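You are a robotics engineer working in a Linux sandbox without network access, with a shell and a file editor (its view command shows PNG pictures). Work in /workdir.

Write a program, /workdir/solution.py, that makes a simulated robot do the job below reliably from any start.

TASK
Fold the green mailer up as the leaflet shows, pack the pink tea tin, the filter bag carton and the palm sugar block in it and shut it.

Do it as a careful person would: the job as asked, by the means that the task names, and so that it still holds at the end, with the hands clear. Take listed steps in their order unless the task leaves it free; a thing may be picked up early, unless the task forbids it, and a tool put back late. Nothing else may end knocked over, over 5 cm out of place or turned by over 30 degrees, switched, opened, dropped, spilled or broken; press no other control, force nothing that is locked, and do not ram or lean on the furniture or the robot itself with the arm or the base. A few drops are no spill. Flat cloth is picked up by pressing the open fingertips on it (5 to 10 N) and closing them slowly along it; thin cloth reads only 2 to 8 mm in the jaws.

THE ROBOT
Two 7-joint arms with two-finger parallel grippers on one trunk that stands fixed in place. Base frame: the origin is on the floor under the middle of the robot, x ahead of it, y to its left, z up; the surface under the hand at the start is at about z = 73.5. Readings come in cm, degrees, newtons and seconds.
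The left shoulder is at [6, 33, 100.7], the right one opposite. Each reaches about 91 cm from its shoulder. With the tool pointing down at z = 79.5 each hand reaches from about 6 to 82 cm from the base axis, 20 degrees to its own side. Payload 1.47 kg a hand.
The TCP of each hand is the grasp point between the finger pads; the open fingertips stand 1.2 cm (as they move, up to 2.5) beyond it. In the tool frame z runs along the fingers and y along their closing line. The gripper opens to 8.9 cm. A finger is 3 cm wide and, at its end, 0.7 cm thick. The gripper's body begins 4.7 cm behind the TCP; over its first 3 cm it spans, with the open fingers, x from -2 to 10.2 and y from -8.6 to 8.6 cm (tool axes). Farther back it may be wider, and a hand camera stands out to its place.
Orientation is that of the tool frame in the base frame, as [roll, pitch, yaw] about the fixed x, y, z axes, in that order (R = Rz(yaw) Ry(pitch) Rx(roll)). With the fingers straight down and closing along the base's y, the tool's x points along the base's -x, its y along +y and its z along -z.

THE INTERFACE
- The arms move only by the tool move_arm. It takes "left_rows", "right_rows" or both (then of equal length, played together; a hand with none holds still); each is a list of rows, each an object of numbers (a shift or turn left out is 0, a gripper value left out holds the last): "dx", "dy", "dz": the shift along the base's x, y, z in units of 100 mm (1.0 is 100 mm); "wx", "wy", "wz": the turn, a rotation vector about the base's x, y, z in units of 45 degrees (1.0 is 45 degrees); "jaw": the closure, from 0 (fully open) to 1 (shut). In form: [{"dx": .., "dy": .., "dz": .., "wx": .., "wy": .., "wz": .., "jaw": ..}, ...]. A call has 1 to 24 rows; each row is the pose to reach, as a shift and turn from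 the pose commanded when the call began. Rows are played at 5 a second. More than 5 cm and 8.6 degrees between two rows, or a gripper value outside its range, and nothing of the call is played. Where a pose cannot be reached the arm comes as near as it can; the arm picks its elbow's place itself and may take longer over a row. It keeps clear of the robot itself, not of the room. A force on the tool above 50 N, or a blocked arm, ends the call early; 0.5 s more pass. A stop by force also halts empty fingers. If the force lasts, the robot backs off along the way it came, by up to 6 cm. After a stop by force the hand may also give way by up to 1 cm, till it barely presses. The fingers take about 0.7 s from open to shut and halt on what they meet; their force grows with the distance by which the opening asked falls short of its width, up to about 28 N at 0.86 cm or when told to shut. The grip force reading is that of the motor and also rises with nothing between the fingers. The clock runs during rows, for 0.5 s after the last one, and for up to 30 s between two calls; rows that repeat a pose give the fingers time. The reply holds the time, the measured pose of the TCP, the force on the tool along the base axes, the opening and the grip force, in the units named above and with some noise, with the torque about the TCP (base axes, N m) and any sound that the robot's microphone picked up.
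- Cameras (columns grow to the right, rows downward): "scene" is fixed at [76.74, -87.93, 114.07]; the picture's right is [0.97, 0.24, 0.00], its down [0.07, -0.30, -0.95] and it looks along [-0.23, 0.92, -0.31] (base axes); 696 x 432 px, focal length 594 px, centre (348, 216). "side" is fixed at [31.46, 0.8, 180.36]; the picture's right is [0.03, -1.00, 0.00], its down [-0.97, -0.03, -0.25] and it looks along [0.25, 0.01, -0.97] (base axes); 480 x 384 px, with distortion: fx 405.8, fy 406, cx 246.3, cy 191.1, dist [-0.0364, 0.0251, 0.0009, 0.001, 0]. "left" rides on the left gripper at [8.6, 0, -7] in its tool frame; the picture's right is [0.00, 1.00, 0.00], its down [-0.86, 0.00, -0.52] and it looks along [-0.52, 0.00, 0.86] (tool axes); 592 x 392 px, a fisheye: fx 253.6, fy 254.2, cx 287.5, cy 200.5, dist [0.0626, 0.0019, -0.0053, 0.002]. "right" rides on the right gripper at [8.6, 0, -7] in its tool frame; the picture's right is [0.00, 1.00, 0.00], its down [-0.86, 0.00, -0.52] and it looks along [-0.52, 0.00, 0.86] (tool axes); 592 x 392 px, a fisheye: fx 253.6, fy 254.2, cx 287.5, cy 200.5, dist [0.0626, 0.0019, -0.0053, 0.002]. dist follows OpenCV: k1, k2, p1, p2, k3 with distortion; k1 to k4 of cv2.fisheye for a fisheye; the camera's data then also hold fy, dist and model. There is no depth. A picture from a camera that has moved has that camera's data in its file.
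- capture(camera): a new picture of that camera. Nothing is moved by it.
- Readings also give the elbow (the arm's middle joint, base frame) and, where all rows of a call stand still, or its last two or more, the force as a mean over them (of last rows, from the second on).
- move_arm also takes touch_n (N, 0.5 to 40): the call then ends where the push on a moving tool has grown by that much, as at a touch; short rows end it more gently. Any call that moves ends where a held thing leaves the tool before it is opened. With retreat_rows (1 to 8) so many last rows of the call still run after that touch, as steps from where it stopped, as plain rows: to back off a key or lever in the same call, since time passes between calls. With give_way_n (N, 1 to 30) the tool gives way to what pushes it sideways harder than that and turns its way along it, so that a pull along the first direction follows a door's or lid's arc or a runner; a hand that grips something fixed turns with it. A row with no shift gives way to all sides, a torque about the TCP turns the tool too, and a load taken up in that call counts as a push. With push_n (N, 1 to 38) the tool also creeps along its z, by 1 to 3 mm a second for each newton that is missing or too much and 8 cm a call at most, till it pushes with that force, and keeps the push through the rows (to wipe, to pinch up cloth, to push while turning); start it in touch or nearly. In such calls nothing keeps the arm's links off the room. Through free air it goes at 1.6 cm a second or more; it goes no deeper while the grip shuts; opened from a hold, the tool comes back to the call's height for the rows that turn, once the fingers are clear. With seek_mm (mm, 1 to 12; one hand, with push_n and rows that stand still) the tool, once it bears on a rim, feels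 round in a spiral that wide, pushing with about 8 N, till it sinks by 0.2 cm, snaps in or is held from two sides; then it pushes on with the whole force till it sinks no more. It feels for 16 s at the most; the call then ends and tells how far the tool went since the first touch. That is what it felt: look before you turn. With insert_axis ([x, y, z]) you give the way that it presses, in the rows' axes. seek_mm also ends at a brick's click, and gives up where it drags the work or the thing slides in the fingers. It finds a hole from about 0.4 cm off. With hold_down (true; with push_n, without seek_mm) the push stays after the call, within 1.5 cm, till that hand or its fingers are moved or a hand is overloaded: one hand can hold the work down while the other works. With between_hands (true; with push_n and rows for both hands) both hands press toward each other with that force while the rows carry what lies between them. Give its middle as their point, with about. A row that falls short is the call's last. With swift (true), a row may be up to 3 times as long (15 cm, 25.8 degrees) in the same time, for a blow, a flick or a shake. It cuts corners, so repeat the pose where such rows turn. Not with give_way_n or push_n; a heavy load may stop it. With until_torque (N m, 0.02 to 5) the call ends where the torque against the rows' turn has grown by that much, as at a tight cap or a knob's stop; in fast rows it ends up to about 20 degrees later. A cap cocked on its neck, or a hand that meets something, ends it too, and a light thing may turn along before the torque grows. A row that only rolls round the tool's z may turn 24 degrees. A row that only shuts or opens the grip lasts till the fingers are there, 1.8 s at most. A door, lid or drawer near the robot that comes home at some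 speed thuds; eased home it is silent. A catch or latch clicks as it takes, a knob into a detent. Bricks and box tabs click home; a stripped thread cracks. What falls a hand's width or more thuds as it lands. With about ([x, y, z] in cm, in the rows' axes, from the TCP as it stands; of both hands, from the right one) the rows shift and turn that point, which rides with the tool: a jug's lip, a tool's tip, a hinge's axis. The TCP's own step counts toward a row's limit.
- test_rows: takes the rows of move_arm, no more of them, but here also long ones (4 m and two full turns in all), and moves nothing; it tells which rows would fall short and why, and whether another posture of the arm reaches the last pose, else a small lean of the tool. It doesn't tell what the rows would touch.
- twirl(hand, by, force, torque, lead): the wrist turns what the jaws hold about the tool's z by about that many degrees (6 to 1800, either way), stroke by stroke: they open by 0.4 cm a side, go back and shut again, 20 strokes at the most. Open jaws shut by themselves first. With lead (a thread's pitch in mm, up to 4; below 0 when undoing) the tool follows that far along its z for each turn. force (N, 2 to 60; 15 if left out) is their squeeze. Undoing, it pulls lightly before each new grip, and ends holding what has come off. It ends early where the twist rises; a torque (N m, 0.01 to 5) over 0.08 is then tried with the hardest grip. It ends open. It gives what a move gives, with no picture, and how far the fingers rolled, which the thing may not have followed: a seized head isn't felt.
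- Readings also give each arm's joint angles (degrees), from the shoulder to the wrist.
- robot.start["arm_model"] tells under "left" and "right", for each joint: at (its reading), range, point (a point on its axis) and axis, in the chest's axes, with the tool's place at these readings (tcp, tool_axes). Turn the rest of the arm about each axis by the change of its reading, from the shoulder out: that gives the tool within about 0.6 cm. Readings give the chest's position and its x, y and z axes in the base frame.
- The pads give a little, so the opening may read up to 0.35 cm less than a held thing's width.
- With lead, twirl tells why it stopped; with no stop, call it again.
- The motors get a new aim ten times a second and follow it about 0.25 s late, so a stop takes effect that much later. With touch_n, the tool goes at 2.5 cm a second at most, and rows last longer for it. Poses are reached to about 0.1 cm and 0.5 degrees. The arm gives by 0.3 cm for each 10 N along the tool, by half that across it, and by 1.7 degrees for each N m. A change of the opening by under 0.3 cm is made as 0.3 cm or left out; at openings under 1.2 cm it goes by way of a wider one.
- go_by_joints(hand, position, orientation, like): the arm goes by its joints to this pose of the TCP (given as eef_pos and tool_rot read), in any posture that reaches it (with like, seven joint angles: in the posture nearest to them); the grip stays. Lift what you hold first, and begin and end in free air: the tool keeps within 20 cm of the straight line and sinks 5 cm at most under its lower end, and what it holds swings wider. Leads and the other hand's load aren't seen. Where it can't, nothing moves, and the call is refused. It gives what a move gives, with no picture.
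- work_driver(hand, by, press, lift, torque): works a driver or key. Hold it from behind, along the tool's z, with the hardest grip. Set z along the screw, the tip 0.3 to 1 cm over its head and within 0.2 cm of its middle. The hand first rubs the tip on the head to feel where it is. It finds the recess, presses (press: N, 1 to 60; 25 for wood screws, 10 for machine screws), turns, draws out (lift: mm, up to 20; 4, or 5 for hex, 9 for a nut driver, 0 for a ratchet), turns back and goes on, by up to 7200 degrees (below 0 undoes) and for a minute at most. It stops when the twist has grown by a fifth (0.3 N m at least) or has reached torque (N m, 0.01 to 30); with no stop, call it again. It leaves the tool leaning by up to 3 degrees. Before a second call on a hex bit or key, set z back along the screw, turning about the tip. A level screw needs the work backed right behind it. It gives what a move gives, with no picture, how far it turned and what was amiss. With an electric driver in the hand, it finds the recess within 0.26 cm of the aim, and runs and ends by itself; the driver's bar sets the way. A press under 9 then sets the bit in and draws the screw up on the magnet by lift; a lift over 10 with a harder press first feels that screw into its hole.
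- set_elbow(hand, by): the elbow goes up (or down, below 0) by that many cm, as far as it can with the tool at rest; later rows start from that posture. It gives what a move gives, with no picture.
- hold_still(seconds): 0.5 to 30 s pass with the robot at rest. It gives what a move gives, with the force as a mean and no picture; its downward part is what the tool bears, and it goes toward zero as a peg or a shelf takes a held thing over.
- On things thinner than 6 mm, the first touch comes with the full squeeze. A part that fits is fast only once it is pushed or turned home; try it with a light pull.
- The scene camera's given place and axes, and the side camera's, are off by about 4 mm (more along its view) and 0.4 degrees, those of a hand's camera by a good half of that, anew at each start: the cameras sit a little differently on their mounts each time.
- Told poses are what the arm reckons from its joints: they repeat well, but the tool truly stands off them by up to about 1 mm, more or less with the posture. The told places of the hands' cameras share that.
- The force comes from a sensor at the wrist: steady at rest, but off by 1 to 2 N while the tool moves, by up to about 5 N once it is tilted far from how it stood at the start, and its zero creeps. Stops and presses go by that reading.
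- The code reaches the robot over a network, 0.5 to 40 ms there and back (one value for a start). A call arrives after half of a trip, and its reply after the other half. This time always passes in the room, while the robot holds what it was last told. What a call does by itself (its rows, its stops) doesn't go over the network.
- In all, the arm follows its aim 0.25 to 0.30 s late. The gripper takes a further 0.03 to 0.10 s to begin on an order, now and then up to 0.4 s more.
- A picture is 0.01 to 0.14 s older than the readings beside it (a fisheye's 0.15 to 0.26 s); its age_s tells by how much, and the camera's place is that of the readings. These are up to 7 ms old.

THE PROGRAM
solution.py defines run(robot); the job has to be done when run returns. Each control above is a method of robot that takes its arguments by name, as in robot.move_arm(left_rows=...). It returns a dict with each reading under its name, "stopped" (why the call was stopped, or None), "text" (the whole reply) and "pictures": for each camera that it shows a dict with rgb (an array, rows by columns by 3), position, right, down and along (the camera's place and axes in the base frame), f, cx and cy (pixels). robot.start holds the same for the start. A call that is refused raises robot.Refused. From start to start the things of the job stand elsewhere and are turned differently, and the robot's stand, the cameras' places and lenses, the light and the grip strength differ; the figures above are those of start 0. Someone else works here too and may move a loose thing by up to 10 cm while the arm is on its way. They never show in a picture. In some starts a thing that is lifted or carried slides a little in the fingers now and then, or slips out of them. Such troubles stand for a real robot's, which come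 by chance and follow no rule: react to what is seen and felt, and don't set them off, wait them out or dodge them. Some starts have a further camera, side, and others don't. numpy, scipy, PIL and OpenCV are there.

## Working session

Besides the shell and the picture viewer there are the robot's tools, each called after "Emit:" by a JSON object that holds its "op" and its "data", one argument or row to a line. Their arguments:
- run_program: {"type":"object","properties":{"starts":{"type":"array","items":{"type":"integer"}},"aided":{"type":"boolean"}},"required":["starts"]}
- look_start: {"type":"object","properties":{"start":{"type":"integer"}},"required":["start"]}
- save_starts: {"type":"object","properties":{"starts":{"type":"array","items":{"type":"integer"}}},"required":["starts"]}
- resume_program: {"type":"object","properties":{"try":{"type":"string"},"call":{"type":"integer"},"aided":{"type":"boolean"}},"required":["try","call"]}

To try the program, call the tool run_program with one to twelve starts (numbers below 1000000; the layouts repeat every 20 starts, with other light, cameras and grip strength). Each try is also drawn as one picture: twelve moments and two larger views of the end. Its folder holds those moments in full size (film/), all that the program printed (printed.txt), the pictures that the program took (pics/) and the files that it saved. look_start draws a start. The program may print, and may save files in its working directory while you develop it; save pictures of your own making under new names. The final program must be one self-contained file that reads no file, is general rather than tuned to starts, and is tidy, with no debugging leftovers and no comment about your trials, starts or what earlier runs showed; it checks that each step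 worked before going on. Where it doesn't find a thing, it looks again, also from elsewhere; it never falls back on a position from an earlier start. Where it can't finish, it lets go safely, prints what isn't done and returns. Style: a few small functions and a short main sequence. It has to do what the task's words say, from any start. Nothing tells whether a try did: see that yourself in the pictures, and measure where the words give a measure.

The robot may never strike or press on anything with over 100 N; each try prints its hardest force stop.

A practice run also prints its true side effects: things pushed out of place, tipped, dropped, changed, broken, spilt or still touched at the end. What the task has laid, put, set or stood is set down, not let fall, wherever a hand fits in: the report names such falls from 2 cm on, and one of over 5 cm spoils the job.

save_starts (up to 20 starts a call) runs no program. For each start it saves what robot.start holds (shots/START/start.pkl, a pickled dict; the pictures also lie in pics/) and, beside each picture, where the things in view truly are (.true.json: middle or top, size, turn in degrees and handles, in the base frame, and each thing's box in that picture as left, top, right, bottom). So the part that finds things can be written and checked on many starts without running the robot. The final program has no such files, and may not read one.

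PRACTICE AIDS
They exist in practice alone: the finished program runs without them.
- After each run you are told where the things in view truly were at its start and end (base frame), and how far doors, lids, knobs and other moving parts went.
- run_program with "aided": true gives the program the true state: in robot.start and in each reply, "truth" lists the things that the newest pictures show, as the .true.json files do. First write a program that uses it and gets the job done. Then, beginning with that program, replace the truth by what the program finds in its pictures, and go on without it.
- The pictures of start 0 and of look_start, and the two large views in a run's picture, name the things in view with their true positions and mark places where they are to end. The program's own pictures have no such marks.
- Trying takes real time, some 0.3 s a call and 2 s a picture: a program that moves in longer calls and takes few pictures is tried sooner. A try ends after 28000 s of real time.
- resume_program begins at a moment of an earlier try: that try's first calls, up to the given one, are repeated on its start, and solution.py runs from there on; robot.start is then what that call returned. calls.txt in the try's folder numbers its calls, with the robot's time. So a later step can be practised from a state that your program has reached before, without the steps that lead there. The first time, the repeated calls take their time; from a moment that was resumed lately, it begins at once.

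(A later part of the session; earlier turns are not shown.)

```bash
cd /workdir && cat src/c_arms.py && cat src/h_main.py
```

```text
# ---------------------------------------------------------------- moving

class Trouble(Exception):
    """A step cannot go on as planned."""


def closure(gap):
    """The jaw value for an opening, from the gripper's linkage."""
    jaws = np.linspace(1, 0, 51)
    return float(np.interp(gap, 1.8 + 7.093 * np.cos(0.85 * jaws) - 8.408 * np.sin(0.85 * jaws), jaws)) if gap > 0 else 1.0


def tip_reach(gap):
    """How far the fingertips stand beyond the TCP."""
    angle = 0.85 * closure(gap)
    return 1.2 + 3.5465 * np.sin(angle) + 4.2039 * (np.cos(angle) - 1)


def leaning(lean):
    return Rotation.from_rotvec([-lean[1], lean[0], 0], degrees=True)


def tcp_of(pose):
    turn = leaning(pose[4:6]) * Rotation.from_euler('xz', [180, pose[3]], degrees=True)
    return pose[:3] - turn.apply([0, 0, tip_reach(pose[6])]), turn


def pose_of(tcp, turn, gap):
    up = -turn.apply([0, 0, 1])
    lean = turned([np.degrees(np.arccos(min(up[2], 1))), 0], bearing(up))
    return np.r_[tcp - up * tip_reach(gap), bearing((leaning(lean).inv() * turn).apply([1, 0, 0])), lean, gap]


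def to_base(pose, frame):
    return np.r_[turned(pose[:2], frame[2]) + frame[:2], pose[2] + frame[3], pose[3] + frame[2], turned(pose[4:6], frame[2]), pose[6]]


def to_frame(pose, frame):
    return np.r_[turned(pose[:2] - frame[:2], -frame[2]), pose[2] - frame[3], pose[3] - frame[2], turned(pose[4:6], -frame[2]), pose[6]]


def but(pose, **changes):
    """The pose with entries set (z=..) or shifted (dz=..)."""
    pose, names = np.array(pose, float), ['u', 'v', 'z', 'heading', 'lean_u', 'lean_v', 'gap']
    for name, value in changes.items():
        if name in names:
            pose[names.index(name)] = value
        else:
            pose[names.index(name[1:])] += value
    return pose


def swung(pose, turn, about):
    """The pose turned about a point by a rotation vector."""
    tcp, axes = tcp_of(np.array(pose, float))
    swing = Rotation.from_rotvec(turn, degrees=True)
    return pose_of(swing.apply(tcp - about) + about, swing * axes, pose[6])


def sided(hand, pose):
    """A pose written for the mailer's right side, on that hand's own side."""
    pose = np.array(pose, float)
    return pose if hand == 'right' else pose * [-1, 1, 1, -1, -1, 1, 1] + [0, 0, 0, 180, 0, 0, 0]


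def other(hand):
    return HANDS[hand == 'left']


class Arms:
    """Moves the hands through poses that are given in the current frame."""

    def __init__(self, robot, frame):
        self.robot, self.frame, self.reply, self.heard = robot, frame, robot.start, ''
        self.shoulder = {hand: np.array(robot.start['chest position'][:2]) + [6, y] for hand, y in zip(HANDS, (33, -33))}
        self.gap = {hand: self.reply[hand + '_opening'] for hand in HANDS}
        self.aims, self.gripped, self.greys = {}, {}, {}
        self.sync(*HANDS)

    def call(self, name, **arguments):
        try:
            self.reply = {**self.reply, 'stopped': None, **getattr(self.robot, name)(**arguments)}
        except self.robot.Refused as refusal:
            raise Trouble(f'the robot refused a call: {refusal}')
        self.heard += self.reply['text']
        return self.reply

    def sync(self, *hands):
        """Takes the measured poses as those that further moves start from."""
        for hand in hands:
            self.aims[hand] = self.measured(hand)

    def measured(self, hand):
        turn = Rotation.from_euler('xyz', self.reply[hand + '_tool_rot'], degrees=True)
        pose = pose_of(np.array(self.reply[hand + '_eef_pos']), turn, self.gap[hand])
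        roll = self.reply[hand + '_joint angles'][6] * (1 if hand == 'left' else -1)
        near = bearing(pose[:2] - self.shoulder[hand]) + roll
        return but(pose, heading=near + wrap(pose[3] - near))

    def at(self, hand):
        return to_frame(self.measured(hand), self.frame)

    def aim(self, hand):
        return to_frame(self.aims[hand], self.frame)

    def within(self, frame, pose):
        """A pose of another frame, in the current one."""
        return to_frame(to_base(pose, frame), self.frame)

    def force(self, hand):
        force = self.reply[hand + '_force']
        return np.r_[turned(force, -self.frame[2]), force[2]]

    def waypoints(self, hand, path):
        """The path in the base frame, turning the way round in which the wrist stays within its range."""
        points = [self.aims[hand]]
        for pose in path:
            pose = to_base(np.array(pose, float), self.frame)
            near = points[-1][3] if abs(wrap(pose[3] - points[-1][3])) < 25 else bearing(pose[:2] - self.shoulder[hand])
            points.append(but(pose, heading=near + wrap(pose[3] - near)))
        return points

    def rows(self, hand, poses):
        start, start_turn = tcp_of(self.aims[hand])
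        rows = []
        for pose in poses:
            tcp, turn = tcp_of(pose)
            values = np.r_[(tcp - start) / 10, (turn * start_turn.inv()).as_rotvec(degrees=True) / 45]
            rows.append(dict(zip(('dx', 'dy', 'dz', 'wx', 'wy', 'wz'), values.tolist())))
            if pose[6] != self.gripped.get(hand):
                rows[-1]['jaw'], self.gripped[hand] = closure(pose[6]), None
        self.aims[hand], self.gap[hand] = poses[-1], poses[-1][6]
        return rows

    def move(self, paths, step=4.0, turn=8.0, **options):
        """Plays a path for each given hand, in step. Returns False if a touch ends it; other stops are trouble."""
        points = {hand: self.waypoints(hand, path) for hand, path in paths.items()}
        poses = {hand: [] for hand in paths}
        for i in range(1, max(map(len, points.values()))):
            legs = {hand: (p[min(i, len(p)) - 1], p[min(i, len(p) - 1)]) for hand, p in points.items()}
            count = max(max(np.linalg.norm((b - a)[:3]) / step, np.linalg.norm((b - a)[3:6]) / turn, abs(b - a)[6] / 2.3, 1) for a, b in legs.values())
            for hand, (a, b) in legs.items():
                poses[hand].extend(np.linspace(a, b, int(np.ceil(count - 1e-6)) + 1)[1:])
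        for first in range(0, len(poses[hand]), 24):
            reply = self.call('move_arm', **{hand + '_rows': self.rows(hand, poses[hand][first:first + 24]) for hand in paths}, **options)
            stop = reply['stopped'] or ''.join(re.findall('out of reach.*', reply['text']))
            if stop:
                row = first + int((re.findall(r'row (\d+)', stop) + [1])[0]) - 1
                self.gap.update({hand: poses[hand][row][6] for hand in paths})
            if stop or 'push_n' in options:
                self.sync(*paths)
            if 'left the tool' in stop:
                return self.move({hand: [to_frame(pose, self.frame) for pose in poses[hand][row:]] for hand in paths}, step, turn, **options)
            if reply['stopped'] and 'touch_n' in options:
                return False
            if stop:
                raise Trouble(f'a move fell short: {stop}')
        return True

    def go(self, hand, *path, **options):
        return self.move({hand: path}, **options)

    def work(self, hand, *path, **options):
        """Plays a path that is written for the mailer's right side, on the hand's own side."""
        return self.go(hand, *[sided(hand, pose) for pose in path], **options)

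    def wait(self, seconds):
        self.call('hold_still', seconds=seconds)

    def grip(self, hand):
        """Shuts the jaws with the arm at rest; returns the width of what they hold."""
        self.call('move_arm', **{hand + '_rows': [{'jaw': 1}] * 2})
        self.gap[hand] = self.gripped[hand] = self.reply[hand + '_opening']
        self.aims[hand] = but(pose_of(*tcp_of(self.aims[hand]), self.gap[hand]), heading=self.aims[hand][3])
        return self.gap[hand]

    def reachable(self, hand, pose):
        """The pose, drawn toward the shoulder as far as the arm's length asks."""
        pose = to_base(np.array(pose, float), self.frame)
        wrist = pose[:2] + 27 * sin(pose[4:6]) - self.shoulder[hand]
        pose[:2] -= wrist * max(1 - np.sqrt(70 ** 2 - (pose[2] - self.frame[3]) ** 2) / np.linalg.norm(wrist), 0)
        return to_frame(pose, self.frame)

    def rise(self, *hands, z=28):
        """Lifts the hands, at first straight up."""
        self.sync(*hands)
        paths = {hand: [self.reachable(hand, but(self.at(hand), z=height)) for height in (max(self.at(hand)[2], 8), z)]
                 for hand in hands if self.at(hand)[2] < z - 1}
        if paths:
            self.move(paths)

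    def enter(self, hand, u, v, heading, z=28):
        """Brings the raised hand upright over a place, with the arm in its plain elbow-up posture."""
        pose = to_base(self.reachable(hand, [u, v, z, heading, 0, 0, self.gap[hand]]), self.frame)
        tcp, turn = tcp_of(pose)
        sign, out = -1 if hand == 'left' else 1, bearing(pose[:2] - self.shoulder[hand])
        self.call('go_by_joints', hand=hand, position=tcp.tolist(), orientation=turn.as_euler('xyz', degrees=True).tolist(),
                  like=[sign * out, 0, 0, 110, 0, 75, float(-sign * wrap(pose[3] - out))])
        self.sync(hand)

    def hold(self, hand, pose, force):
        """Presses down at a pose and keeps the press while the other hand works."""
        self.go(hand, but(pose, dz=3), but(pose, dz=0.5))
        self.go(hand, *[self.aim(hand)] * 3, push_n=force, hold_down=True, insert_axis=[0, 0, -1])

    def unhold(self, hand):
        self.sync(hand)
        self.go(hand, but(self.at(hand), dz=2), step=1)

    def view(self, hand):
        picture = self.call('capture', camera=hand)['pictures'][hand]
        if hand not in self.greys:
            self.greys[hand] = table_colour(picture)
        (tcp, turn), gap = tcp_of(self.measured(hand)), self.reply[hand + '_opening']
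        finger = np.array([(x, gap / 2 + y, tip_reach(gap) + z) for x in (-1.8, 1.8) for y, z in ((-0.2, 0.2), (0.9, 0.2), (-0.7, -6), (4.5, -6))])
        return View(hand, picture, self.greys[hand], [tcp + turn.apply(finger * [1, side, 1]) for side in (-1, 1)])


class Job(Arms):
    """The arms, with what is known of the cameras, the table and the mailer."""

    def __init__(self, robot):
        super().__init__(robot, np.array([50, 15, 0, TABLE]))
        self.mounts = {hand: np.zeros(6) for hand in HANDS}
        self.play = {hand: np.full(6, 0.25) for hand in HANDS}
        self.folds, self.latched, self.seen, self.room = {}, {}, {}, {}
        self.views, self.unsure, self.carried = [], (), 0

    def state(self, **changes):
        return {**self.mounts, **self.folds, **self.latched, 'frame': self.frame, **changes}

    def guess_fold(self, name, state):
        self.folds[name] = max(range(0, 94, 3), key=lambda angle: coverage(self.views, {**state, name: angle}))

    def locate(self, *hands, unsure=(), anywhere=False, held=False):
        """Finds the mailer in new pictures and measures its folds; returns how far it was from where it was thought to be."""
        self.views = views = [self.view(hand) for hand in hands]
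        for name in unsure:
            self.guess_fold(name, self.state())
        spread = {'frame': np.array([0.2, 0.2, 1, 0] if held else [1, 1, 3, 0]), **self.play,
                  **{name: 5 if 'ear' in name else 2 for name in self.folds if name not in self.latched}}
        seen, share = fit(views, 'card', mailer, self.state(), spread)
        if not held:
            turn = 96 if self.folds else 176
            rough = rough_frame(views, self.state(), *((36, range(-turn, turn + 1, 8)) if anywhere else (12, range(-30, 31, 6))))
            rival, rival_share = fit(views, 'card', mailer, self.state(frame=rough), spread)
            if coverage(views, rival) > coverage(views, seen) + 0.02 * abs(coverage(views, seen)):
                seen, share = rival, rival_share
        for name in unsure:
            self.guess_fold(name, seen)
            seen, share = fit(views, 'card', mailer, self.state(frame=seen['frame']), {**spread, name: 6})
            self.folds[name] = seen[name]
        self.share = share
        if share < 0.5:
            raise Trouble('the mailer is not seen')
        shift = seen['frame'] - self.frame
        self.frame, self.seen = np.r_[seen['frame'][:2], wrap(seen['frame'][2]), seen['frame'][3]], seen
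        return np.linalg.norm(shift[:2]) + abs(wrap(shift[2])) / 4

    def confirm(self, *hands):
        """A last look before touching."""
        if self.locate(*hands) > 2:
            raise Trouble('the mailer has been moved')


# ---------------------------------------------------------------- the job

def back_off(job):
    """Sets a held good down, lets go of the mailer and lifts both hands clear."""
    job.sync(*HANDS)
    if holds_good(job):
        lay_aside(job)
    job.carried = 0
    job.move({hand: [but(job.at(hand), gap=max(job.reply[hand + '_opening'], 3.5))] * 2 for hand in HANDS})
    job.rise(*HANDS)


def attempt(job, step, *details):
    """Does a step; after trouble it backs off, looks for the mailer anew and tries again."""
    for count in range(8):
        try:
            if count:
                overview(job, (0, -8, 8)[(count - 1) % 3], job.unsure)
            step(job, *details)
            return True
        except Trouble as trouble:
            print(f'{step.__name__}: {trouble}')
        with contextlib.suppress(Trouble):
            back_off(job)
    return False


def run(robot):
    job = Job(robot)
    steps = [('find the mailer', survey), ('line the blank up', calibrate), ('raise the front wall', raise_front), ('raise the back wall', raise_back),
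             *[(f'close the {hand} side', close_side, hand) for hand in HANDS], *[(f'pack the {name}', pack, name) for name in GOODS],
             ('make room for the lid', make_room), ('crease the tuck', crease_tuck), *[(f'fold the {hand} wing', fold_wing, hand) for hand in HANDS[::-1]], ('shut the lid', shut)]
    for done, (_, *step) in enumerate(steps):
        if not attempt(job, *step):
            print('Not done:', ', '.join(step[0] for step in steps[done:]))
            return
    print('The mailer is folded, packed and shut.')
```

```bash
cd /workdir && cat src/g_lid.py && cat dev/f3.py dev/f2.py dev/mk2.sh dev/spy.py
```

```text
# ---------------------------------------------------------------- shutting

LID_CREASE, TUCK_CREASE, LID_LENGTH = np.array([6.0, 6.45]), np.array([6.0, 17.92]), 11.47


def tipped(pose, angle, about):
    """The pose swung forward about the line along u through the point (v, z)."""
    return swung(pose, [angle, 0, 0], np.r_[0, about])


def crease_tuck(job):
    """Grips the tuck flap and bends it forward, while the lid leans back to keep the hand upright."""
    take_sides(job, 'right', (14, 3, 0))
    shut_jaws, open_jaws = (np.array([3, 6.15, 20.1, 0, 35, 0, gap]) for gap in (0, 5))

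    def bent(pose, lid, tuck):
        return tipped(tipped(pose, tuck, TUCK_CREASE), lid, LID_CREASE)
    job.go('right', but(open_jaws, du=8 * sin(35), dz=8 * cos(35)), open_jaws, shut_jaws, shut_jaws)
    job.go('right', *[bent(shut_jaws, *angles) for angles in np.linspace((0, 0), (-35, 110), 21)[1:]])
    job.wait(4)
    job.go('right', *[bent(shut_jaws, *angles) for angles in np.linspace((-35, 110), (-8, 66), 7)])
    job.go('right', *[bent(pose, -8, 66) for pose in (open_jaws, open_jaws, but(open_jaws, du=9, dz=3))], [20, 3, 24, 10, 30, -10, 0])
    job.folds.update(tuck=61, lid=-7)
    let_go(job, 'left')


def fold_wing(job, hand):
    """Sweeps a wing of the lid round, well past square."""
    take_sides(job, hand, (22, 8, 20))

    def at(angle, back=0):
        heading = np.interp(angle, [0, 70, 155], [25, -20, -62])
        pose = [*([8.2, 6] + turned([4, 0.95 + back], -angle)), 12.3, heading, *turned([55, 0], heading), 0]
        return tipped(pose, job.folds['lid'], LID_CREASE)
    job.work(hand, but(at(0, 2.5), du=6, dz=3), at(0, 2.5), *map(at, range(0, 151, 10)), at(156), at(161))
    job.wait(5)
    job.work(hand, *map(at, (140, 125, 110, 95, 80)), but(at(80), du=5, dz=2))
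    job.folds[f'{hand} wing'] = 88
    let_go(job, other(hand))


def over_corner(lid, gap=8.8, lean=0, tuck=None):
    """Open jaws astride the corner of lid and tuck: one finger behind the lid, the other on the tuck if its angle is given."""
    rear = LID_CREASE + turned([0.15, LID_LENGTH - 3], lid)
    if tuck:
        chord = rear - LID_CREASE - turned([0, LID_LENGTH], lid) - turned([0.15, 3], lid + tuck)
        gap, lean = np.linalg.norm(chord), bearing(chord)
    tip = rear - turned([gap / 2, 0], lean)
    return tipped([4.5, tip[0], tip[1] + 1.55 * sin(15), 180, -15, 0, gap], lean, tip)


def shut(job):
    """Lowers the lid, curls the tuck in behind the front wall and presses the lid home."""
    stand_by(job, (-12, 2, 180), (16, -3, 0), unsure=['lid'])
    first = min(job.seen['lid'] - 10, 45)
    job.go('right', [13, -1, 13, 0, 25, 0, OPEN])
    job.confirm(*HANDS)
    job.hold('right', [10.35, 0, 6.2, 0, 25, 0, OPEN], 18)
    job.locate(*HANDS, held=True)
    arc = [over_corner(lid, lean=np.interp(lid, [0, 45], [-10, 0])) for lid in np.linspace(first, 55, 14)]
    job.go('left', but(arc[0], z=25), *arc)
    job.go('left', *[over_corner(55, tuck=tuck) for tuck in (65, 75, 85, 95, 104, 112)])
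    job.go('left', *[over_corner(lid, tuck=112) for lid in (58, 61, 64, 68)], over_corner(68, 6, 15), over_corner(72, 7))
    job.go('left', *[over_corner(lid, 7) for lid in (75, 78, 81, 84, 86, 88, 90, 91, 92)])
    job.wait(5)
    job.go('left', but(job.aim('left'), dz=1), but(job.aim('left'), dz=8), step=1)
    job.unhold('right')
    job.folds.update(lid=91, tuck=88)
    stand_by(job, (-14, -3, 180), (14, -3, 0), unsure=['lid'])
    if job.seen['lid'] < 85:
        raise Trouble('the lid is not shut')


_lower = lower
def lower(job, pose):
    r = _lower(job, pose); print('   rest %.2f' % r); return r
_drag = drag
def drag(job, good, place, goal, turn):
    print('   drag', _f(place, 1), '>', _f(goal, 1), round(turn), '|', goods_line(True)); _drag(job, good, place, goal, turn)
def run(robot):
    job = resumed(robot, '073_start72', 269)
    back_off(job); overview(job)
    for step in [(pack, 'pink tea tin'), (pack, 'filter bag carton'), (make_room,)]:
        if not attempt(job, *step): return
_attempt = attempt
def attempt(job, step, *d):
    job.share = getattr(job, 'share', 0)
    try: r = _attempt(job, step, *d)
    except Exception: print('CRASH', traceback.format_exc()[-900:]); return False
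    if step is survey: print('room', {k: np.round(v, 1).tolist() for k, v in job.room.items()})
    if step is calibrate: print('cal', round(job.share, 2), versus(job))
    if step is fold_wing and d[0] == 'left': folds(job, 'wings', 'tuck', 'lid', 'left wing', 'right wing')
    if step in (pack, make_room) and r: print('  goods', goods_line(True))
    if step is shut or not r: folds(job, 'END', *NAMES)
    job.views = job.views if COUNT[0] else []
    save(job); print(f"step {step.__name__} {' '.join(d)} {r} #{COUNT[0]}")
    return r
_back_off = back_off
def back_off(job):
    for c in ('scene', 'left', 'right'): job.call('capture', camera=c)
    show(job, 'stop'); _back_off(job)
#!/bin/bash
cd /workdir; cat src/[a-z]_*.py "$@" > solution.py; python3 -m py_compile solution.py; date +%T


# ---- development overlay
import builtins, traceback, pickle
def print(*a):
    with open('log.txt', 'a') as f: f.write(' '.join(str(x) for x in a) + '\n')
TRUE = {}; FRESH = set(); COUNT = [0]
NAMES = {'front': 'front wall', 'back': 'back wall', 'lid': 'lid', 'tuck': 'tuck flap'}
for _h in HANDS:
    for _a, _b in (('front ear', 'front ear'), ('back ear', 'back ear'), ('wing', 'lid wing'), ('outer', 'outer wall'), ('top', 'wall top'), ('inner', 'inner wall')): NAMES[f'{_h} {_a}'] = f'{_h} {_b}'
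def _ab(k): return k if ' ' not in k else ''.join(w[0] for w in k.split()).upper()
_vinit = View.__init__
def _vi(s, *a): _vinit(s, *a); s.args = a
View.__init__ = _vi
_call = Arms.call
def call(s, name, **kw):
    r = _call(s, name, **kw); COUNT[0] += 1
    for t in r.get('truth') or []:
        TRUE[t['name'].replace('green mailer ', '')] = t; FRESH.add(t['name'].replace('green mailer ', ''))
    for l in r['text'].split('\n'):
        if not l.startswith(('left_', 'right_', 'time', 'chest', 'taken', 'stops so far')) and 'joints allow' not in l and 'as much as was asked' not in l and 'touch' not in l and 'out of reach' not in l and 'passed its limit' not in l and ('left the tool' not in l or s.carried):
            print('   !', COUNT[0], name, l[:170])
    for h in HANDS:
        if np.linalg.norm(r[h + '_force']) > 38: print(f"   f {COUNT[0]} {h[0]} [{_f(s.at(h)[:3])}] F[{_f(s.force(h), 0)}] M[{_f(r[h + '_moment'], 1)}] o{r[h + '_opening']}")
    return r
Arms.call = call
def _f(v, n=2): return ','.join(f'{x:.{n}f}' for x in v)
def versus(s):
    m = TRUE.get('green mailer'); o = ''
    if m and 'green mailer' in FRESH: o = f"err[{_f(turned(s.frame[:2] - m['centre'][:2], -s.frame[2]))} {wrap(s.frame[2] - m['yaw']):.1f}]" + (f" tilt{m['tilt']}" if m['tilt'] else '')
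    for k, n in NAMES.items():
        t = TRUE[n]['now'] if n in FRESH else None; e = s.seen.get(k, 0)
        if k in getattr(s, 'tell', ()) or (t is not None and abs(t - e) > 5): o += f" {_ab(k)}={e:.0f}/{t}"
    return o
_locate = Job.locate
def locate(s, *hands, **kw):
    FRESH.clear(); s.tell = kw.get('unsure', ()); who = traceback.extract_stack()[-2].name
    try: return _locate(s, *hands, **kw)
    finally:
        print(f"#{COUNT[0]} {s.reply['time']:.0f}s {who} [{_f(s.frame[:3], 1)}] q{s.share:.2f} {versus(s)}")
        save(s)
def save(s):
    pickle.dump({**{k: v for k, v in s.__dict__.items() if k not in ('robot', 'views') and not callable(v)}, 'shots': [v.args for v in s.views], 'reply': {k: v for k, v in s.reply.items() if k != 'pictures'}, 'truth': TRUE}, open(f'st_{COUNT[0]:03d}.pkl', 'wb'))
Job.locate = locate
def show(s, tag, hands=HANDS):
    print(f"#{COUNT[0]} {s.reply['time']:.0f}s {tag}", *[f"{h[0].upper()}[{_f(s.at(h)[:3])}] F[{_f(s.force(h), 1)}]" for h in hands])
_init = Trouble.__init__
def _tinit(s, *a):
    _init(s, *a); print('   TROUBLE', COUNT[0], a[0].replace('a move fell short: ', '').replace('approached as far as the arm can', '')[:95], '<', *[f'{f.name}:{f.lineno}' for f in traceback.extract_stack()[-5:-1][::-1] if f.name not in ('move', 'go', 'work', 'locate', 'attempt', 'run')])
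Trouble.__init__ = _tinit
_find_good, _match_good, SCORES = find_good, match_good, []
def match_good(*a):
    r = _match_good(*a); SCORES.append(r[0]); return r
def find_good(view, state, good, around, reach, **kw):
    SCORES.clear(); f = _find_good(view, state, good, around, reach, **kw); k = len(kw.get('heights', (0, 0, 0))); q = _f([max(SCORES[i:i + k]) for i in range(0, len(SCORES), k)]); n = [k for k in GOODS if sorted(GOODS[k]['size']) == sorted(good['size'])][0]; t = TRUE.get(n)
    print(f'#{COUNT[0]} good', n[:6], q, 'none' if f is None else _f(np.r_[f[:2] - t['centre'][:2], wrap(2 * (f[2] - t['yaw'])) / 2, f[3] - t['foot_top_z'][0]], 1) if t else 'seen', t and (t['centre'], t['tilt']))
    return f
def resumed(robot, run, call, count=None):
    import glob
    S = pickle.load(open(glob.glob(f'/workdir/runs/{run}/st_{call:03d}.pkl')[0], 'rb')); TRUE.update(S.pop('truth')); S.pop('shots', 0); COUNT[0] = count or call
    robot.start = {**S.get('reply', {}), 'chest position': [0, 0, 100.7], **robot.start}
    job = Job(robot); job.__dict__.update(S); job.share = 0
    if count:
        job.reply = robot.start; job.gap = {h: job.reply[h + '_opening'] for h in HANDS}; job.sync(*HANDS)
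    return job
def folds(job, tag, *names):
    FRESH.clear()
    for c in ('scene', 'left'): job.call('capture', camera=c)
    print('  ', tag, *[f"{_ab(k)}={TRUE[NAMES[k]]['now']}" for k in names if NAMES[k] in FRESH])
def guarded(job, work):
    try: work()
    except Trouble:
        for c in ('scene', 'left', 'right'): job.robot.capture(camera=c)
        show(job, 'stop')
    except Exception: print(traceback.format_exc()[-600:])
def traced(job, *names, hands=HANDS):
    _move = Arms.move
    def move(s, *a, **k):
        r = _move(s, *a, **k)
        keep = s.reply['text']; FRESH.clear()
        for c in ('scene', 'left', 'right'): s.call('capture', camera=c)
        s.reply['text'] = keep
        print(f"#{COUNT[0]} {s.reply['time']:.0f}s L{traceback.extract_stack()[-3].lineno}", *[f"{h[0].upper()}[{_f(s.at(h)[:3])}] F[{_f(s.force(h), 0)}] o{s.reply[h + '_opening']:.1f}" for h in hands], *[f"{_ab(k)}={TRUE[NAMES[k]]['now']}" for k in names if NAMES[k] in FRESH])
        return r
    Arms.move = move
def goods_line(stale=False):
    m = TRUE['green mailer']
    return ' '.join(f"{n[:2]}[{_f(turned(np.subtract(TRUE[n]['centre'][:2], m['centre'][:2]), -m['yaw']), 1)} {wrap(2 * (TRUE[n]['yaw'] - m['yaw'] - 90 * GOODS[n]['across'])) / 2:.0f} z{TRUE[n]['foot_top_z'][0] - 73.5:.1f}-{TRUE[n]['foot_top_z'][1] - 73.5:.1f}]" for n in GOODS if (n in FRESH or stale and n in TRUE) and abs(TRUE[n]['centre'][1] - m['centre'][1]) < 20) + f" box{m['centre'][:2]},{m['yaw']}"
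def traced_goods(job):
    _move = Arms.move
    def move(s, *a, **k):
        r = _move(s, *a, **k)
        keep = s.reply['text']; FRESH.clear()
        for c in ('left', 'right'): s.call('capture', camera=c)
        s.reply['text'] = keep
        print(f"#{COUNT[0]} {s.reply['time']:.0f}s {traceback.extract_stack()[-3].name}", f"R[{_f(s.at('right')[:3])}] F[{_f(s.force('right'), 0)}] o{s.reply['right_opening']:.1f}", goods_line())
        return r
    Arms.move = move
```

```bash
cd /workdir && cat src/a_geom.py src/b_see.py
```

```text
"""Folds a die-cut mailer, packs three goods in it and shuts it, with two arms and their hand cameras.

Lengths are in cm and angles in degrees. A frame is [x, y, yaw, z]. The mailer's frame lies under the middle of its
base, with u along the front wall and v toward the lid. A hand's pose is [u, v, z, heading, lean_u, lean_v, gap]:
the point between the fingertips, the side its camera is on, where the wrist leans to, and the opening of the jaws.
"""
import contextlib
import re

import cv2
import numpy as np
from scipy.spatial.transform import Rotation

HANDS = ('left', 'right')
TABLE = 73.5
OPEN = 8.9
CARD = 0.3
BOARD = 0.9
GOODS = {
    'palm sugar block': dict(size=(6, 4, 1.8), looks=dict(white=(5.25, 3.1, 0), wood=(6, 4, 1.8)),
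                             across=1, slot=(-3.0, 0.3), home=(-5.6, 0.3)),
    'pink tea tin': dict(size=(7.5, 5, 2), looks=dict(white=(6.55, 3.85, 0), pink=(7.4, 4.9, 2)),
                         across=0, slot=(1.25, 0.3), home=(1.25, 3.15)),
    'filter bag carton': dict(size=(7, 4.8, 1.8), looks=dict(white=(7, 4.75, 1.8), bright=(7, 4.8, 0)),
                              across=0, slot=(1.4, -2.3), home=(1.4, -2.2))}


# ---------------------------------------------------------------- geometry

def sin(angle):
    return np.sin(np.radians(angle))


def cos(angle):
    return np.cos(np.radians(angle))


def wrap(angle):
    return (angle + 180) % 360 - 180


def bearing(vector):
    return np.degrees(np.arctan2(vector[1], vector[0]))


def turned(points, angle):
    return np.asarray(points, float)[..., :2] @ [[cos(angle), sin(angle)], [-sin(angle), cos(angle)]]


def placed(points, frame):
    """Points of a frame, in the robot's base frame."""
    return np.c_[turned(points, frame[2]) + frame[:2], points[:, 2] + frame[3]]


def dense(corners, spacing=0.8):
    """Evenly spread points along a closed outline."""
    corners = np.array(corners, float)
    return np.vstack([np.linspace(a, b, int(np.linalg.norm(b - a) / spacing) + 1, endpoint=False)
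                      for a, b in zip(corners, np.roll(corners, -1, 0))])


def outward(outline):
    """The outward normals of a closed outline, as long as the spacing of its points."""
    normal = turned(np.roll(outline, -1, 0) - np.roll(outline, 1, 0), 90) / 2
    return normal * np.sign((normal * outline).sum())


def die_cut():
    """The panels of the flat mailer, parents first: name -> (parent, point on its crease, way out, outline, its normals)."""
    def both(half):
        return half + [(-u, v) for u, v in half[::-1]]
    panels = {
        'base': (None, (0, 0), 0, both([(9.3, -5.9), (9.3, 5.9)])),
        'front': ('base', (0, -5.9), -90, both([(0.6, -11.3), (1.3, -12.2), (9, -12.2), (9, -5.9)])),
        'back': ('base', (0, 5.9), 90, both([(9, 5.9), (9, 12.2)])),
        'lid': ('back', (0, 12.2), 90, both([(8.2, 12.2), (8.2, 23.67)])),
        'tuck': ('lid', (0, 23.67), 90, both([(7.7, 23.67), (7.7, 27.5), (7.1, 28.7), (6, 29.3)]))}
    ear = [(9, 6.1), (13.9, 6.1), (14.3, 6.6), (14.3, 10.4), (12, 11.75), (9, 12)]
    wing = [(8.2, 12.4), (9.5, 12.7), (11, 13.7), (12.5, 15.4), (13.6, 17.3), (13.6, 21), (8.2, 22.85)]
    for side, hand in zip((-1, 1), HANDS):
        for name, parent, outline in (
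                ('front ear', 'front', [(u, -v) for u, v in ear]), ('back ear', 'back', ear), ('wing', 'lid', wing),
                ('outer', 'base', [(9.3, -5.9), (15.63, -5.9), (15.63, 5.9), (9.3, 5.9)]),
                ('top', f'{hand} outer', [(15.63, -5.5), (16.3, -5.5), (16.3, 5.5), (15.63, 5.5)]),
                ('inner', f'{hand} top', [(16.3, -5.5), (22.4, -5.2), (22.4, 5.2), (16.3, 5.5)])):
            panels[f'{hand} {name}'] = (parent, (side * outline[0][0], 0), 90 - 90 * side, np.array(outline) * [side, 1])
    return {name: (*panel[:3], dense(panel[3]), outward(dense(panel[3]))) for name, panel in panels.items()}


PANELS = die_cut()


def mailer(state, eye):
    """The outline of each panel as the eye sees it, for a state that holds the frame and the folds."""
    frame = state['frame']
    faces, poses = [], {None: (Rotation.from_euler('z', frame[2], degrees=True).as_matrix(), np.r_[frame[:2], frame[3] + CARD / 2])}
    for name, (parent, crease, out, outline, rim) in PANELS.items():
        axes, origin = poses[parent]
        fold = cv2.Rodrigues(np.array([sin(out), -cos(out), 0]) * np.radians(state.get(name, 0)))[0]
        axes, origin = poses[name] = axes @ fold, origin + axes @ (np.eye(3) - fold)[:, :2] @ crease
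        sight = (eye - origin) @ axes
        edge_shown = np.tanh(((sight[:2] - outline) * rim).sum(1))
        faces.append(origin + np.c_[outline, -edge_shown * np.tanh(sight[2]) * CARD / 2] @ axes.T)
    return faces


# ---------------------------------------------------------------- seeing

def table_colour(picture):
    """The colour in which a camera shows the grey table."""
    rgb = cv2.GaussianBlur(picture['rgb'].astype(np.float32), (0, 0), 0.8) + 4
    tint = np.log(rgb[..., 1:2] / rgb[..., ::2])
    dull = (np.abs(tint - 0.05).max(-1) < 0.2) & (rgb[..., 1] > 50)
    return np.median(rgb[dull & (np.abs(tint - np.median(tint[dull], 0)).max(-1) < 0.06)], 0)


class View:
    """A hand camera's picture, as maps of how well each pixel fits a colour."""

    def __init__(self, hand, picture, table, fingers):
        self.hand = hand
        self.eye = np.array(picture['position'], float)
        self.axes = np.array([picture['right'], picture['down'], picture['along']], float)
        self.focal, self.centre = np.array([picture['f'], picture['fy']]), np.array([picture['cx'], picture['cy']])
        self.lens = np.r_[picture['dist'][::-1], 1]
        red, green, blue = np.moveaxis((cv2.GaussianBlur(picture['rgb'].astype(np.float32), (0, 0), 0.8) + 4) / table, -1, 0)
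        over_red, over_blue = np.log(green / red), np.log(green / blue)
        rows, columns = (np.indices(red.shape) - self.centre[::-1, None, None]) / self.focal[0]
        hidden = (rows > 0.6) | (np.hypot(rows, columns) > 1.12)
        hidden |= filled([cv2.convexHull(self.pixels(finger, np.zeros(6)).astype(np.float32)) for finger in fingers], red.shape) > 0
        self.green = np.where(hidden, np.nan, np.minimum(over_red / 0.37, over_blue / 0.24).clip(0, 1))
        cut_edge = cv2.morphologyEx((over_blue / 0.24).clip(0, 1) * (green > 0.15), cv2.MORPH_TOPHAT, np.ones((11, 11)))
        self.card = np.maximum(self.green, np.minimum(cut_edge, cv2.dilate(np.nan_to_num(self.green), np.ones((11, 11)))))
        self.card = np.where(hidden, np.nan, cv2.morphologyEx(np.nan_to_num(self.card), cv2.MORPH_CLOSE, np.ones((3, 3))))
        self.cover = np.nan_to_num(self.green - 0.45)
        tint = np.maximum(np.maximum(over_blue, 0) + np.maximum(-over_red, 0), over_red - 0.2)
        self.white = np.where(hidden, np.nan, (0.5 * np.log(np.minimum(green, blue)) - 2 * tint).clip(-2, 1))
        self.bright = np.where(hidden, np.nan, np.log(green).clip(-2, 2))
        self.pink = np.minimum(-over_red / 0.6, -over_blue / 0.25).clip(0, 1)
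        self.wood = np.minimum(-over_red / 0.2, (over_blue + 0.3 * over_red) / 0.15).clip(0, 1)
        self.grey = np.minimum((green - 0.2) / 0.3, (0.25 - np.hypot(over_red, over_blue)) / 0.2).clip(0, 1)

    def pixels(self, points, mount):
        """Where points appear; mount is the shift and turn by which the camera sits off its told place."""
        ray = (points - self.eye) @ self.axes.T - mount[:3]
        ray = ray + np.cross(np.radians(mount[3:]), ray)
        aside = np.hypot(ray[..., 0], ray[..., 1]) + 1e-9
        angle = np.minimum(np.arctan2(aside, ray[..., 2]), 1.5)
        return self.centre + self.focal * ray[..., :2] * (angle * np.polyval(self.lens, angle ** 2) / aside)[..., None]


def sample(image, pixels, outside=0.0):
    return cv2.remap(image, pixels.astype(np.float32), None, cv2.INTER_LINEAR, borderValue=outside)


def filled(outlines, shape, fine=1):
    """The share of each pixel that lies within any of the outlines."""
    mask = np.zeros(np.multiply(shape, fine), np.uint8)
    for outline in outlines:
        cv2.fillPoly(mask, [np.round(((outline + 0.5) * fine - 0.5) * 16).astype(np.int32)], 255, shift=4)
    return cv2.resize(mask, shape[::-1], interpolation=cv2.INTER_AREA) / np.float32(255)


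def plan_grid(centre, reach, cell, z):
    steps = np.arange(-reach, reach + cell / 2, cell)
    return np.dstack([*np.meshgrid(centre[0] + steps, centre[1] + steps), np.full((len(steps),) * 2, z)])


def rough_frame(views, state, reach, yaws):
    """The frame within reach of the given one in which the mailer covers the most green."""
    frame, cell, half, found = state['frame'], 0.5, 50, []
    plans = [sample(view.cover, view.pixels(plan_grid(frame, half + reach, cell, frame[3]), state[view.hand]))
             for view in views]
    for yaw in frame[2] + np.array(yaws):
        score = 0
        for view, plan in zip(views, plans):
            shadows = [view.eye[:2] + (face - view.eye)[:, :2] * (view.eye[2] - frame[3]) / np.maximum(view.eye[2] - face[:, 2:], 1)
                       for face in mailer({**state, 'frame': [*frame[:2], yaw, frame[3]]}, view.eye)]
            score = score + cv2.matchTemplate(plan, filled([(s - frame[:2] + half) / cell for s in shadows], (201, 201)), cv2.TM_CCORR)
        _, best, _, at = cv2.minMaxLoc(score)
        found.append((best, *(frame[:2] + np.array(at) * cell - reach), yaw, frame[3]))
    return np.array(max(found)[1:])


def coverage(views, state):
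    """How well the mailer's silhouette covers the green and spares the rest."""
    return sum((view.cover * filled([view.pixels(face, state[view.hand]) for face in mailer(state, view.eye)], view.cover.shape)).sum()
               for view in views)


def outline_edges(image, outlines, reach):
    """For the visible points of the silhouette: their index, outward normal, weight, and how far out the colour ends (or nan)."""
    pixels, normal = np.vstack(outlines), np.vstack([outward(outline) for outline in outlines])
    spacing = np.linalg.norm(normal, axis=1) + 1e-9
    normal = normal / spacing[:, None]
    across = sample(filled(outlines, image.shape, 4) + 0 * image, pixels[:, None] + normal[:, None] * np.arange(-2.5, 3)[:, None], np.nan)
    drawn = across.sum(1) - 3
    index = np.flatnonzero((across[:, 0] - across[:, -1] > 0.9) & (drawn < 1))
    steps = np.arange(-reach - 2, reach + 2.1, 0.25)
    profile = sample(image, pixels[:, None] + normal[:, None] * steps[:, None], np.nan)[index]
    drop = np.nan_to_num(np.minimum(profile[:, :-16], profile[:, 4:-12]) - np.maximum(profile[:, 12:-4], profile[:, 16:]))
    slope = np.nan_to_num(profile[:, 5:-11] - profile[:, 11:-5]) * (drop > 0.25) * (1 - 0.3 * np.abs(steps[8:-8]) / reach)
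    offset = np.where(slope.max(1) > 0.15, steps[8:-8][slope.argmax(1)] - drawn[index], np.nan)
    return index, normal[index], np.minimum(spacing[index] / 5, 1), offset


def fit(views, colour, shape, state, spread, reaches=(14, 10, 7, 5, 3, 3, 3)):
    """Refines those entries of the state (frame, folds, camera mounts) whose spread is given, so that the shape meets the edges of the colour.

    Returns the new state and the share of the silhouette at which an edge is seen.
    """
    cuts = np.cumsum([np.size(s) for s in spread.values()])

    def changed(x):
        return {**state, **{key: state.get(key, 0) + (part * s).reshape(np.shape(s))
                            for (key, s), part in zip(spread.items(), np.split(x, cuts))}}

    def outlines(view, now):
        faces = shape(now, view.eye)
        return np.split(view.pixels(np.vstack(faces), now[view.hand]), np.cumsum([len(f) for f in faces])[:-1])

    x, unit = np.zeros(cuts[-1]), np.eye(cuts[-1])
    for reach in reaches:
        matrix, pull, hits, total = unit.copy(), -x, 0, 5
        for view in views:
            drawn = outlines(view, changed(x))
            index, normal, weight, offset = outline_edges(getattr(view, colour), drawn, reach)
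            slopes = np.array([((np.vstack(outlines(view, changed(x + 0.01 * e))) - np.vstack(drawn))[index] * normal).sum(1) / 0.01 for e in unit])
            weighted = slopes * np.nan_to_num(0.3 * weight / (1 + (3 * offset / reach) ** 2))
            matrix, pull = matrix + weighted @ slopes.T, pull + weighted @ np.nan_to_num(offset)
            hits, total = hits + weight @ (np.abs(offset) < 2.5), total + weight.sum()
        x = x + np.linalg.solve(matrix, pull)
    return changed(x), hits / total


def blobs(mask, grid, least):
    """The patches of at least that area in a plan, as (area, corners of the convex hull), largest first."""
    contours, _ = cv2.findContours(mask.astype(np.uint8), cv2.RETR_LIST, cv2.CHAIN_APPROX_SIMPLE)
    hulls = [grid[hull[:, 0, 1], hull[:, 0, 0], :2].astype(np.float32) for hull in map(cv2.convexHull, contours)]
    return sorted([(cv2.contourArea(hull), hull) for hull in hulls if cv2.contourArea(hull) >= least], key=lambda blob: -blob[0])


def map_table(views, state):
    """The x of the table's near edge and of the leaflet, the y at which the board ends, the board's middle and a free spot near it."""
    frame = state['frame']
    grid = plan_grid((60, 5), 55, 0.5, frame[3])
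    x, y = grid[..., 0], grid[..., 1]
    plans = {name: np.max([cv2.blur(np.nan_to_num(sample(getattr(view, name), view.pixels(grid, state[view.hand]))), (3, 3)) for view in views], 0) > 0.6
             for name in ('grey', 'green', 'wood')}
    bare = ((plans['grey'] | plans['green'] | plans['wood'])[np.abs(y[:, 0] - 10) < 35].mean(0) < 0.6) & (x[0] < frame[0])
    near = x[0, bare].max(initial=15)
    blank = filled([(face[:, :2] - grid[0, 0, :2]) / 0.5 for face in mailer(state, views[0].eye)], x.shape)
    pictures = blobs(plans['green'] & (cv2.dilate(blank, np.ones((9, 9))) == 0) & (x > frame[0]) & (y > -15), grid, 8)
    boards = blobs(plans['wood'] & (x > near) & (np.abs(y) < 45), grid, 80)
    if boards:
        far, board = min([hull[:, 0].min() - 3 for _, hull in pictures], default=110), boards[0][1]
        free = (plans['grey'] | plans['green']) & (filled([(board - grid[0, 0, :2]) / 0.5], x.shape) == 0) & (x < far) & (y < 0) & (y > -49)
        merit = cv2.distanceTransform(np.uint8(free), cv2.DIST_L2, 5).clip(0, 18) - 0.2 * np.hypot(x - 50, y + 20) - 20 * (x > 65)
        return dict(near=near, far=far, board=board[:, 1].max(), middle=np.array(cv2.minAreaRect(board)[0]), spare=grid[merit == merit.max()][0, :2])


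def match_good(view, mounts, good, colour, around, reach):
    """How well a good is matched by one of its colours, within reach of a frame and at that frame's height; and where."""
    (*sides, depth), height, cell, found = good['looks'][colour], good['size'][2], 0.2, []
    pixels = view.pixels(plan_grid(around, reach + 5, cell, around[3] + height), mounts[view.hand])
    plan, pink = np.nan_to_num(sample(getattr(view, colour), pixels)), sample(view.pink, pixels)
    for yaw in range(0, 180, 6):
        outside = (np.abs(turned(plan_grid((0, 0), 5, cell, 0), -yaw)) - np.divide(sides, 2)).max(-1)
        inside, rim, band = (np.float32(zone / zone.sum()) for zone in (outside < 0, np.abs(outside - 0.25) < 0.25, np.abs(outside) < 0.6))
        mean, square = (cv2.matchTemplate(image, (inside + rim) / 2, cv2.TM_CCORR) for image in (plan, plan ** 2))
        score = cv2.matchTemplate(plan, (inside - rim) / 2, cv2.TM_CCORR) / np.sqrt(square - mean ** 2 + 0.01)
        edged_pink = (6 * cv2.matchTemplate(pink, band, cv2.TM_CCORR) - 1).clip(0, 1)
        _, best, _, at = cv2.minMaxLoc(score - np.abs(edged_pink - ('pink' in good['looks'])) / 2)
        found.append((best, *(around[:2] + np.array(at) * cell - reach), yaw, around[3]))
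    outline = dense(np.array([(1, 1), (-1, 1), (-1, -1), (1, -1)]) * sides / 2, 0.3)
    faces = [np.c_[outline, np.full(len(outline), z)] for z in {height, height - depth}]
    now, share = fit([view], colour, lambda now, eye: [placed(face, now['frame']) for face in faces],
                     {**mounts, 'frame': np.array(max(found)[1:])}, {'frame': np.array([1, 1, 10, 0.3])}, reaches=(6, 4, 3, 3))
    return max(found)[0] + share, np.r_[now['frame'][:3], around[3]]


def find_good(view, mounts, good, around, reach, heights=(0, BOARD, BOARD + 2), least=1.42):
    """The frame of a good that lies within reach of a point, at one of the heights over the table, or None."""
    for colour in good['looks']:
        score, frame = max((match_good(view, mounts, good, colour, np.r_[around[:2], 0, TABLE + z], reach) for z in heights), key=lambda match: match[0])
        if score > least:
            return frame
```

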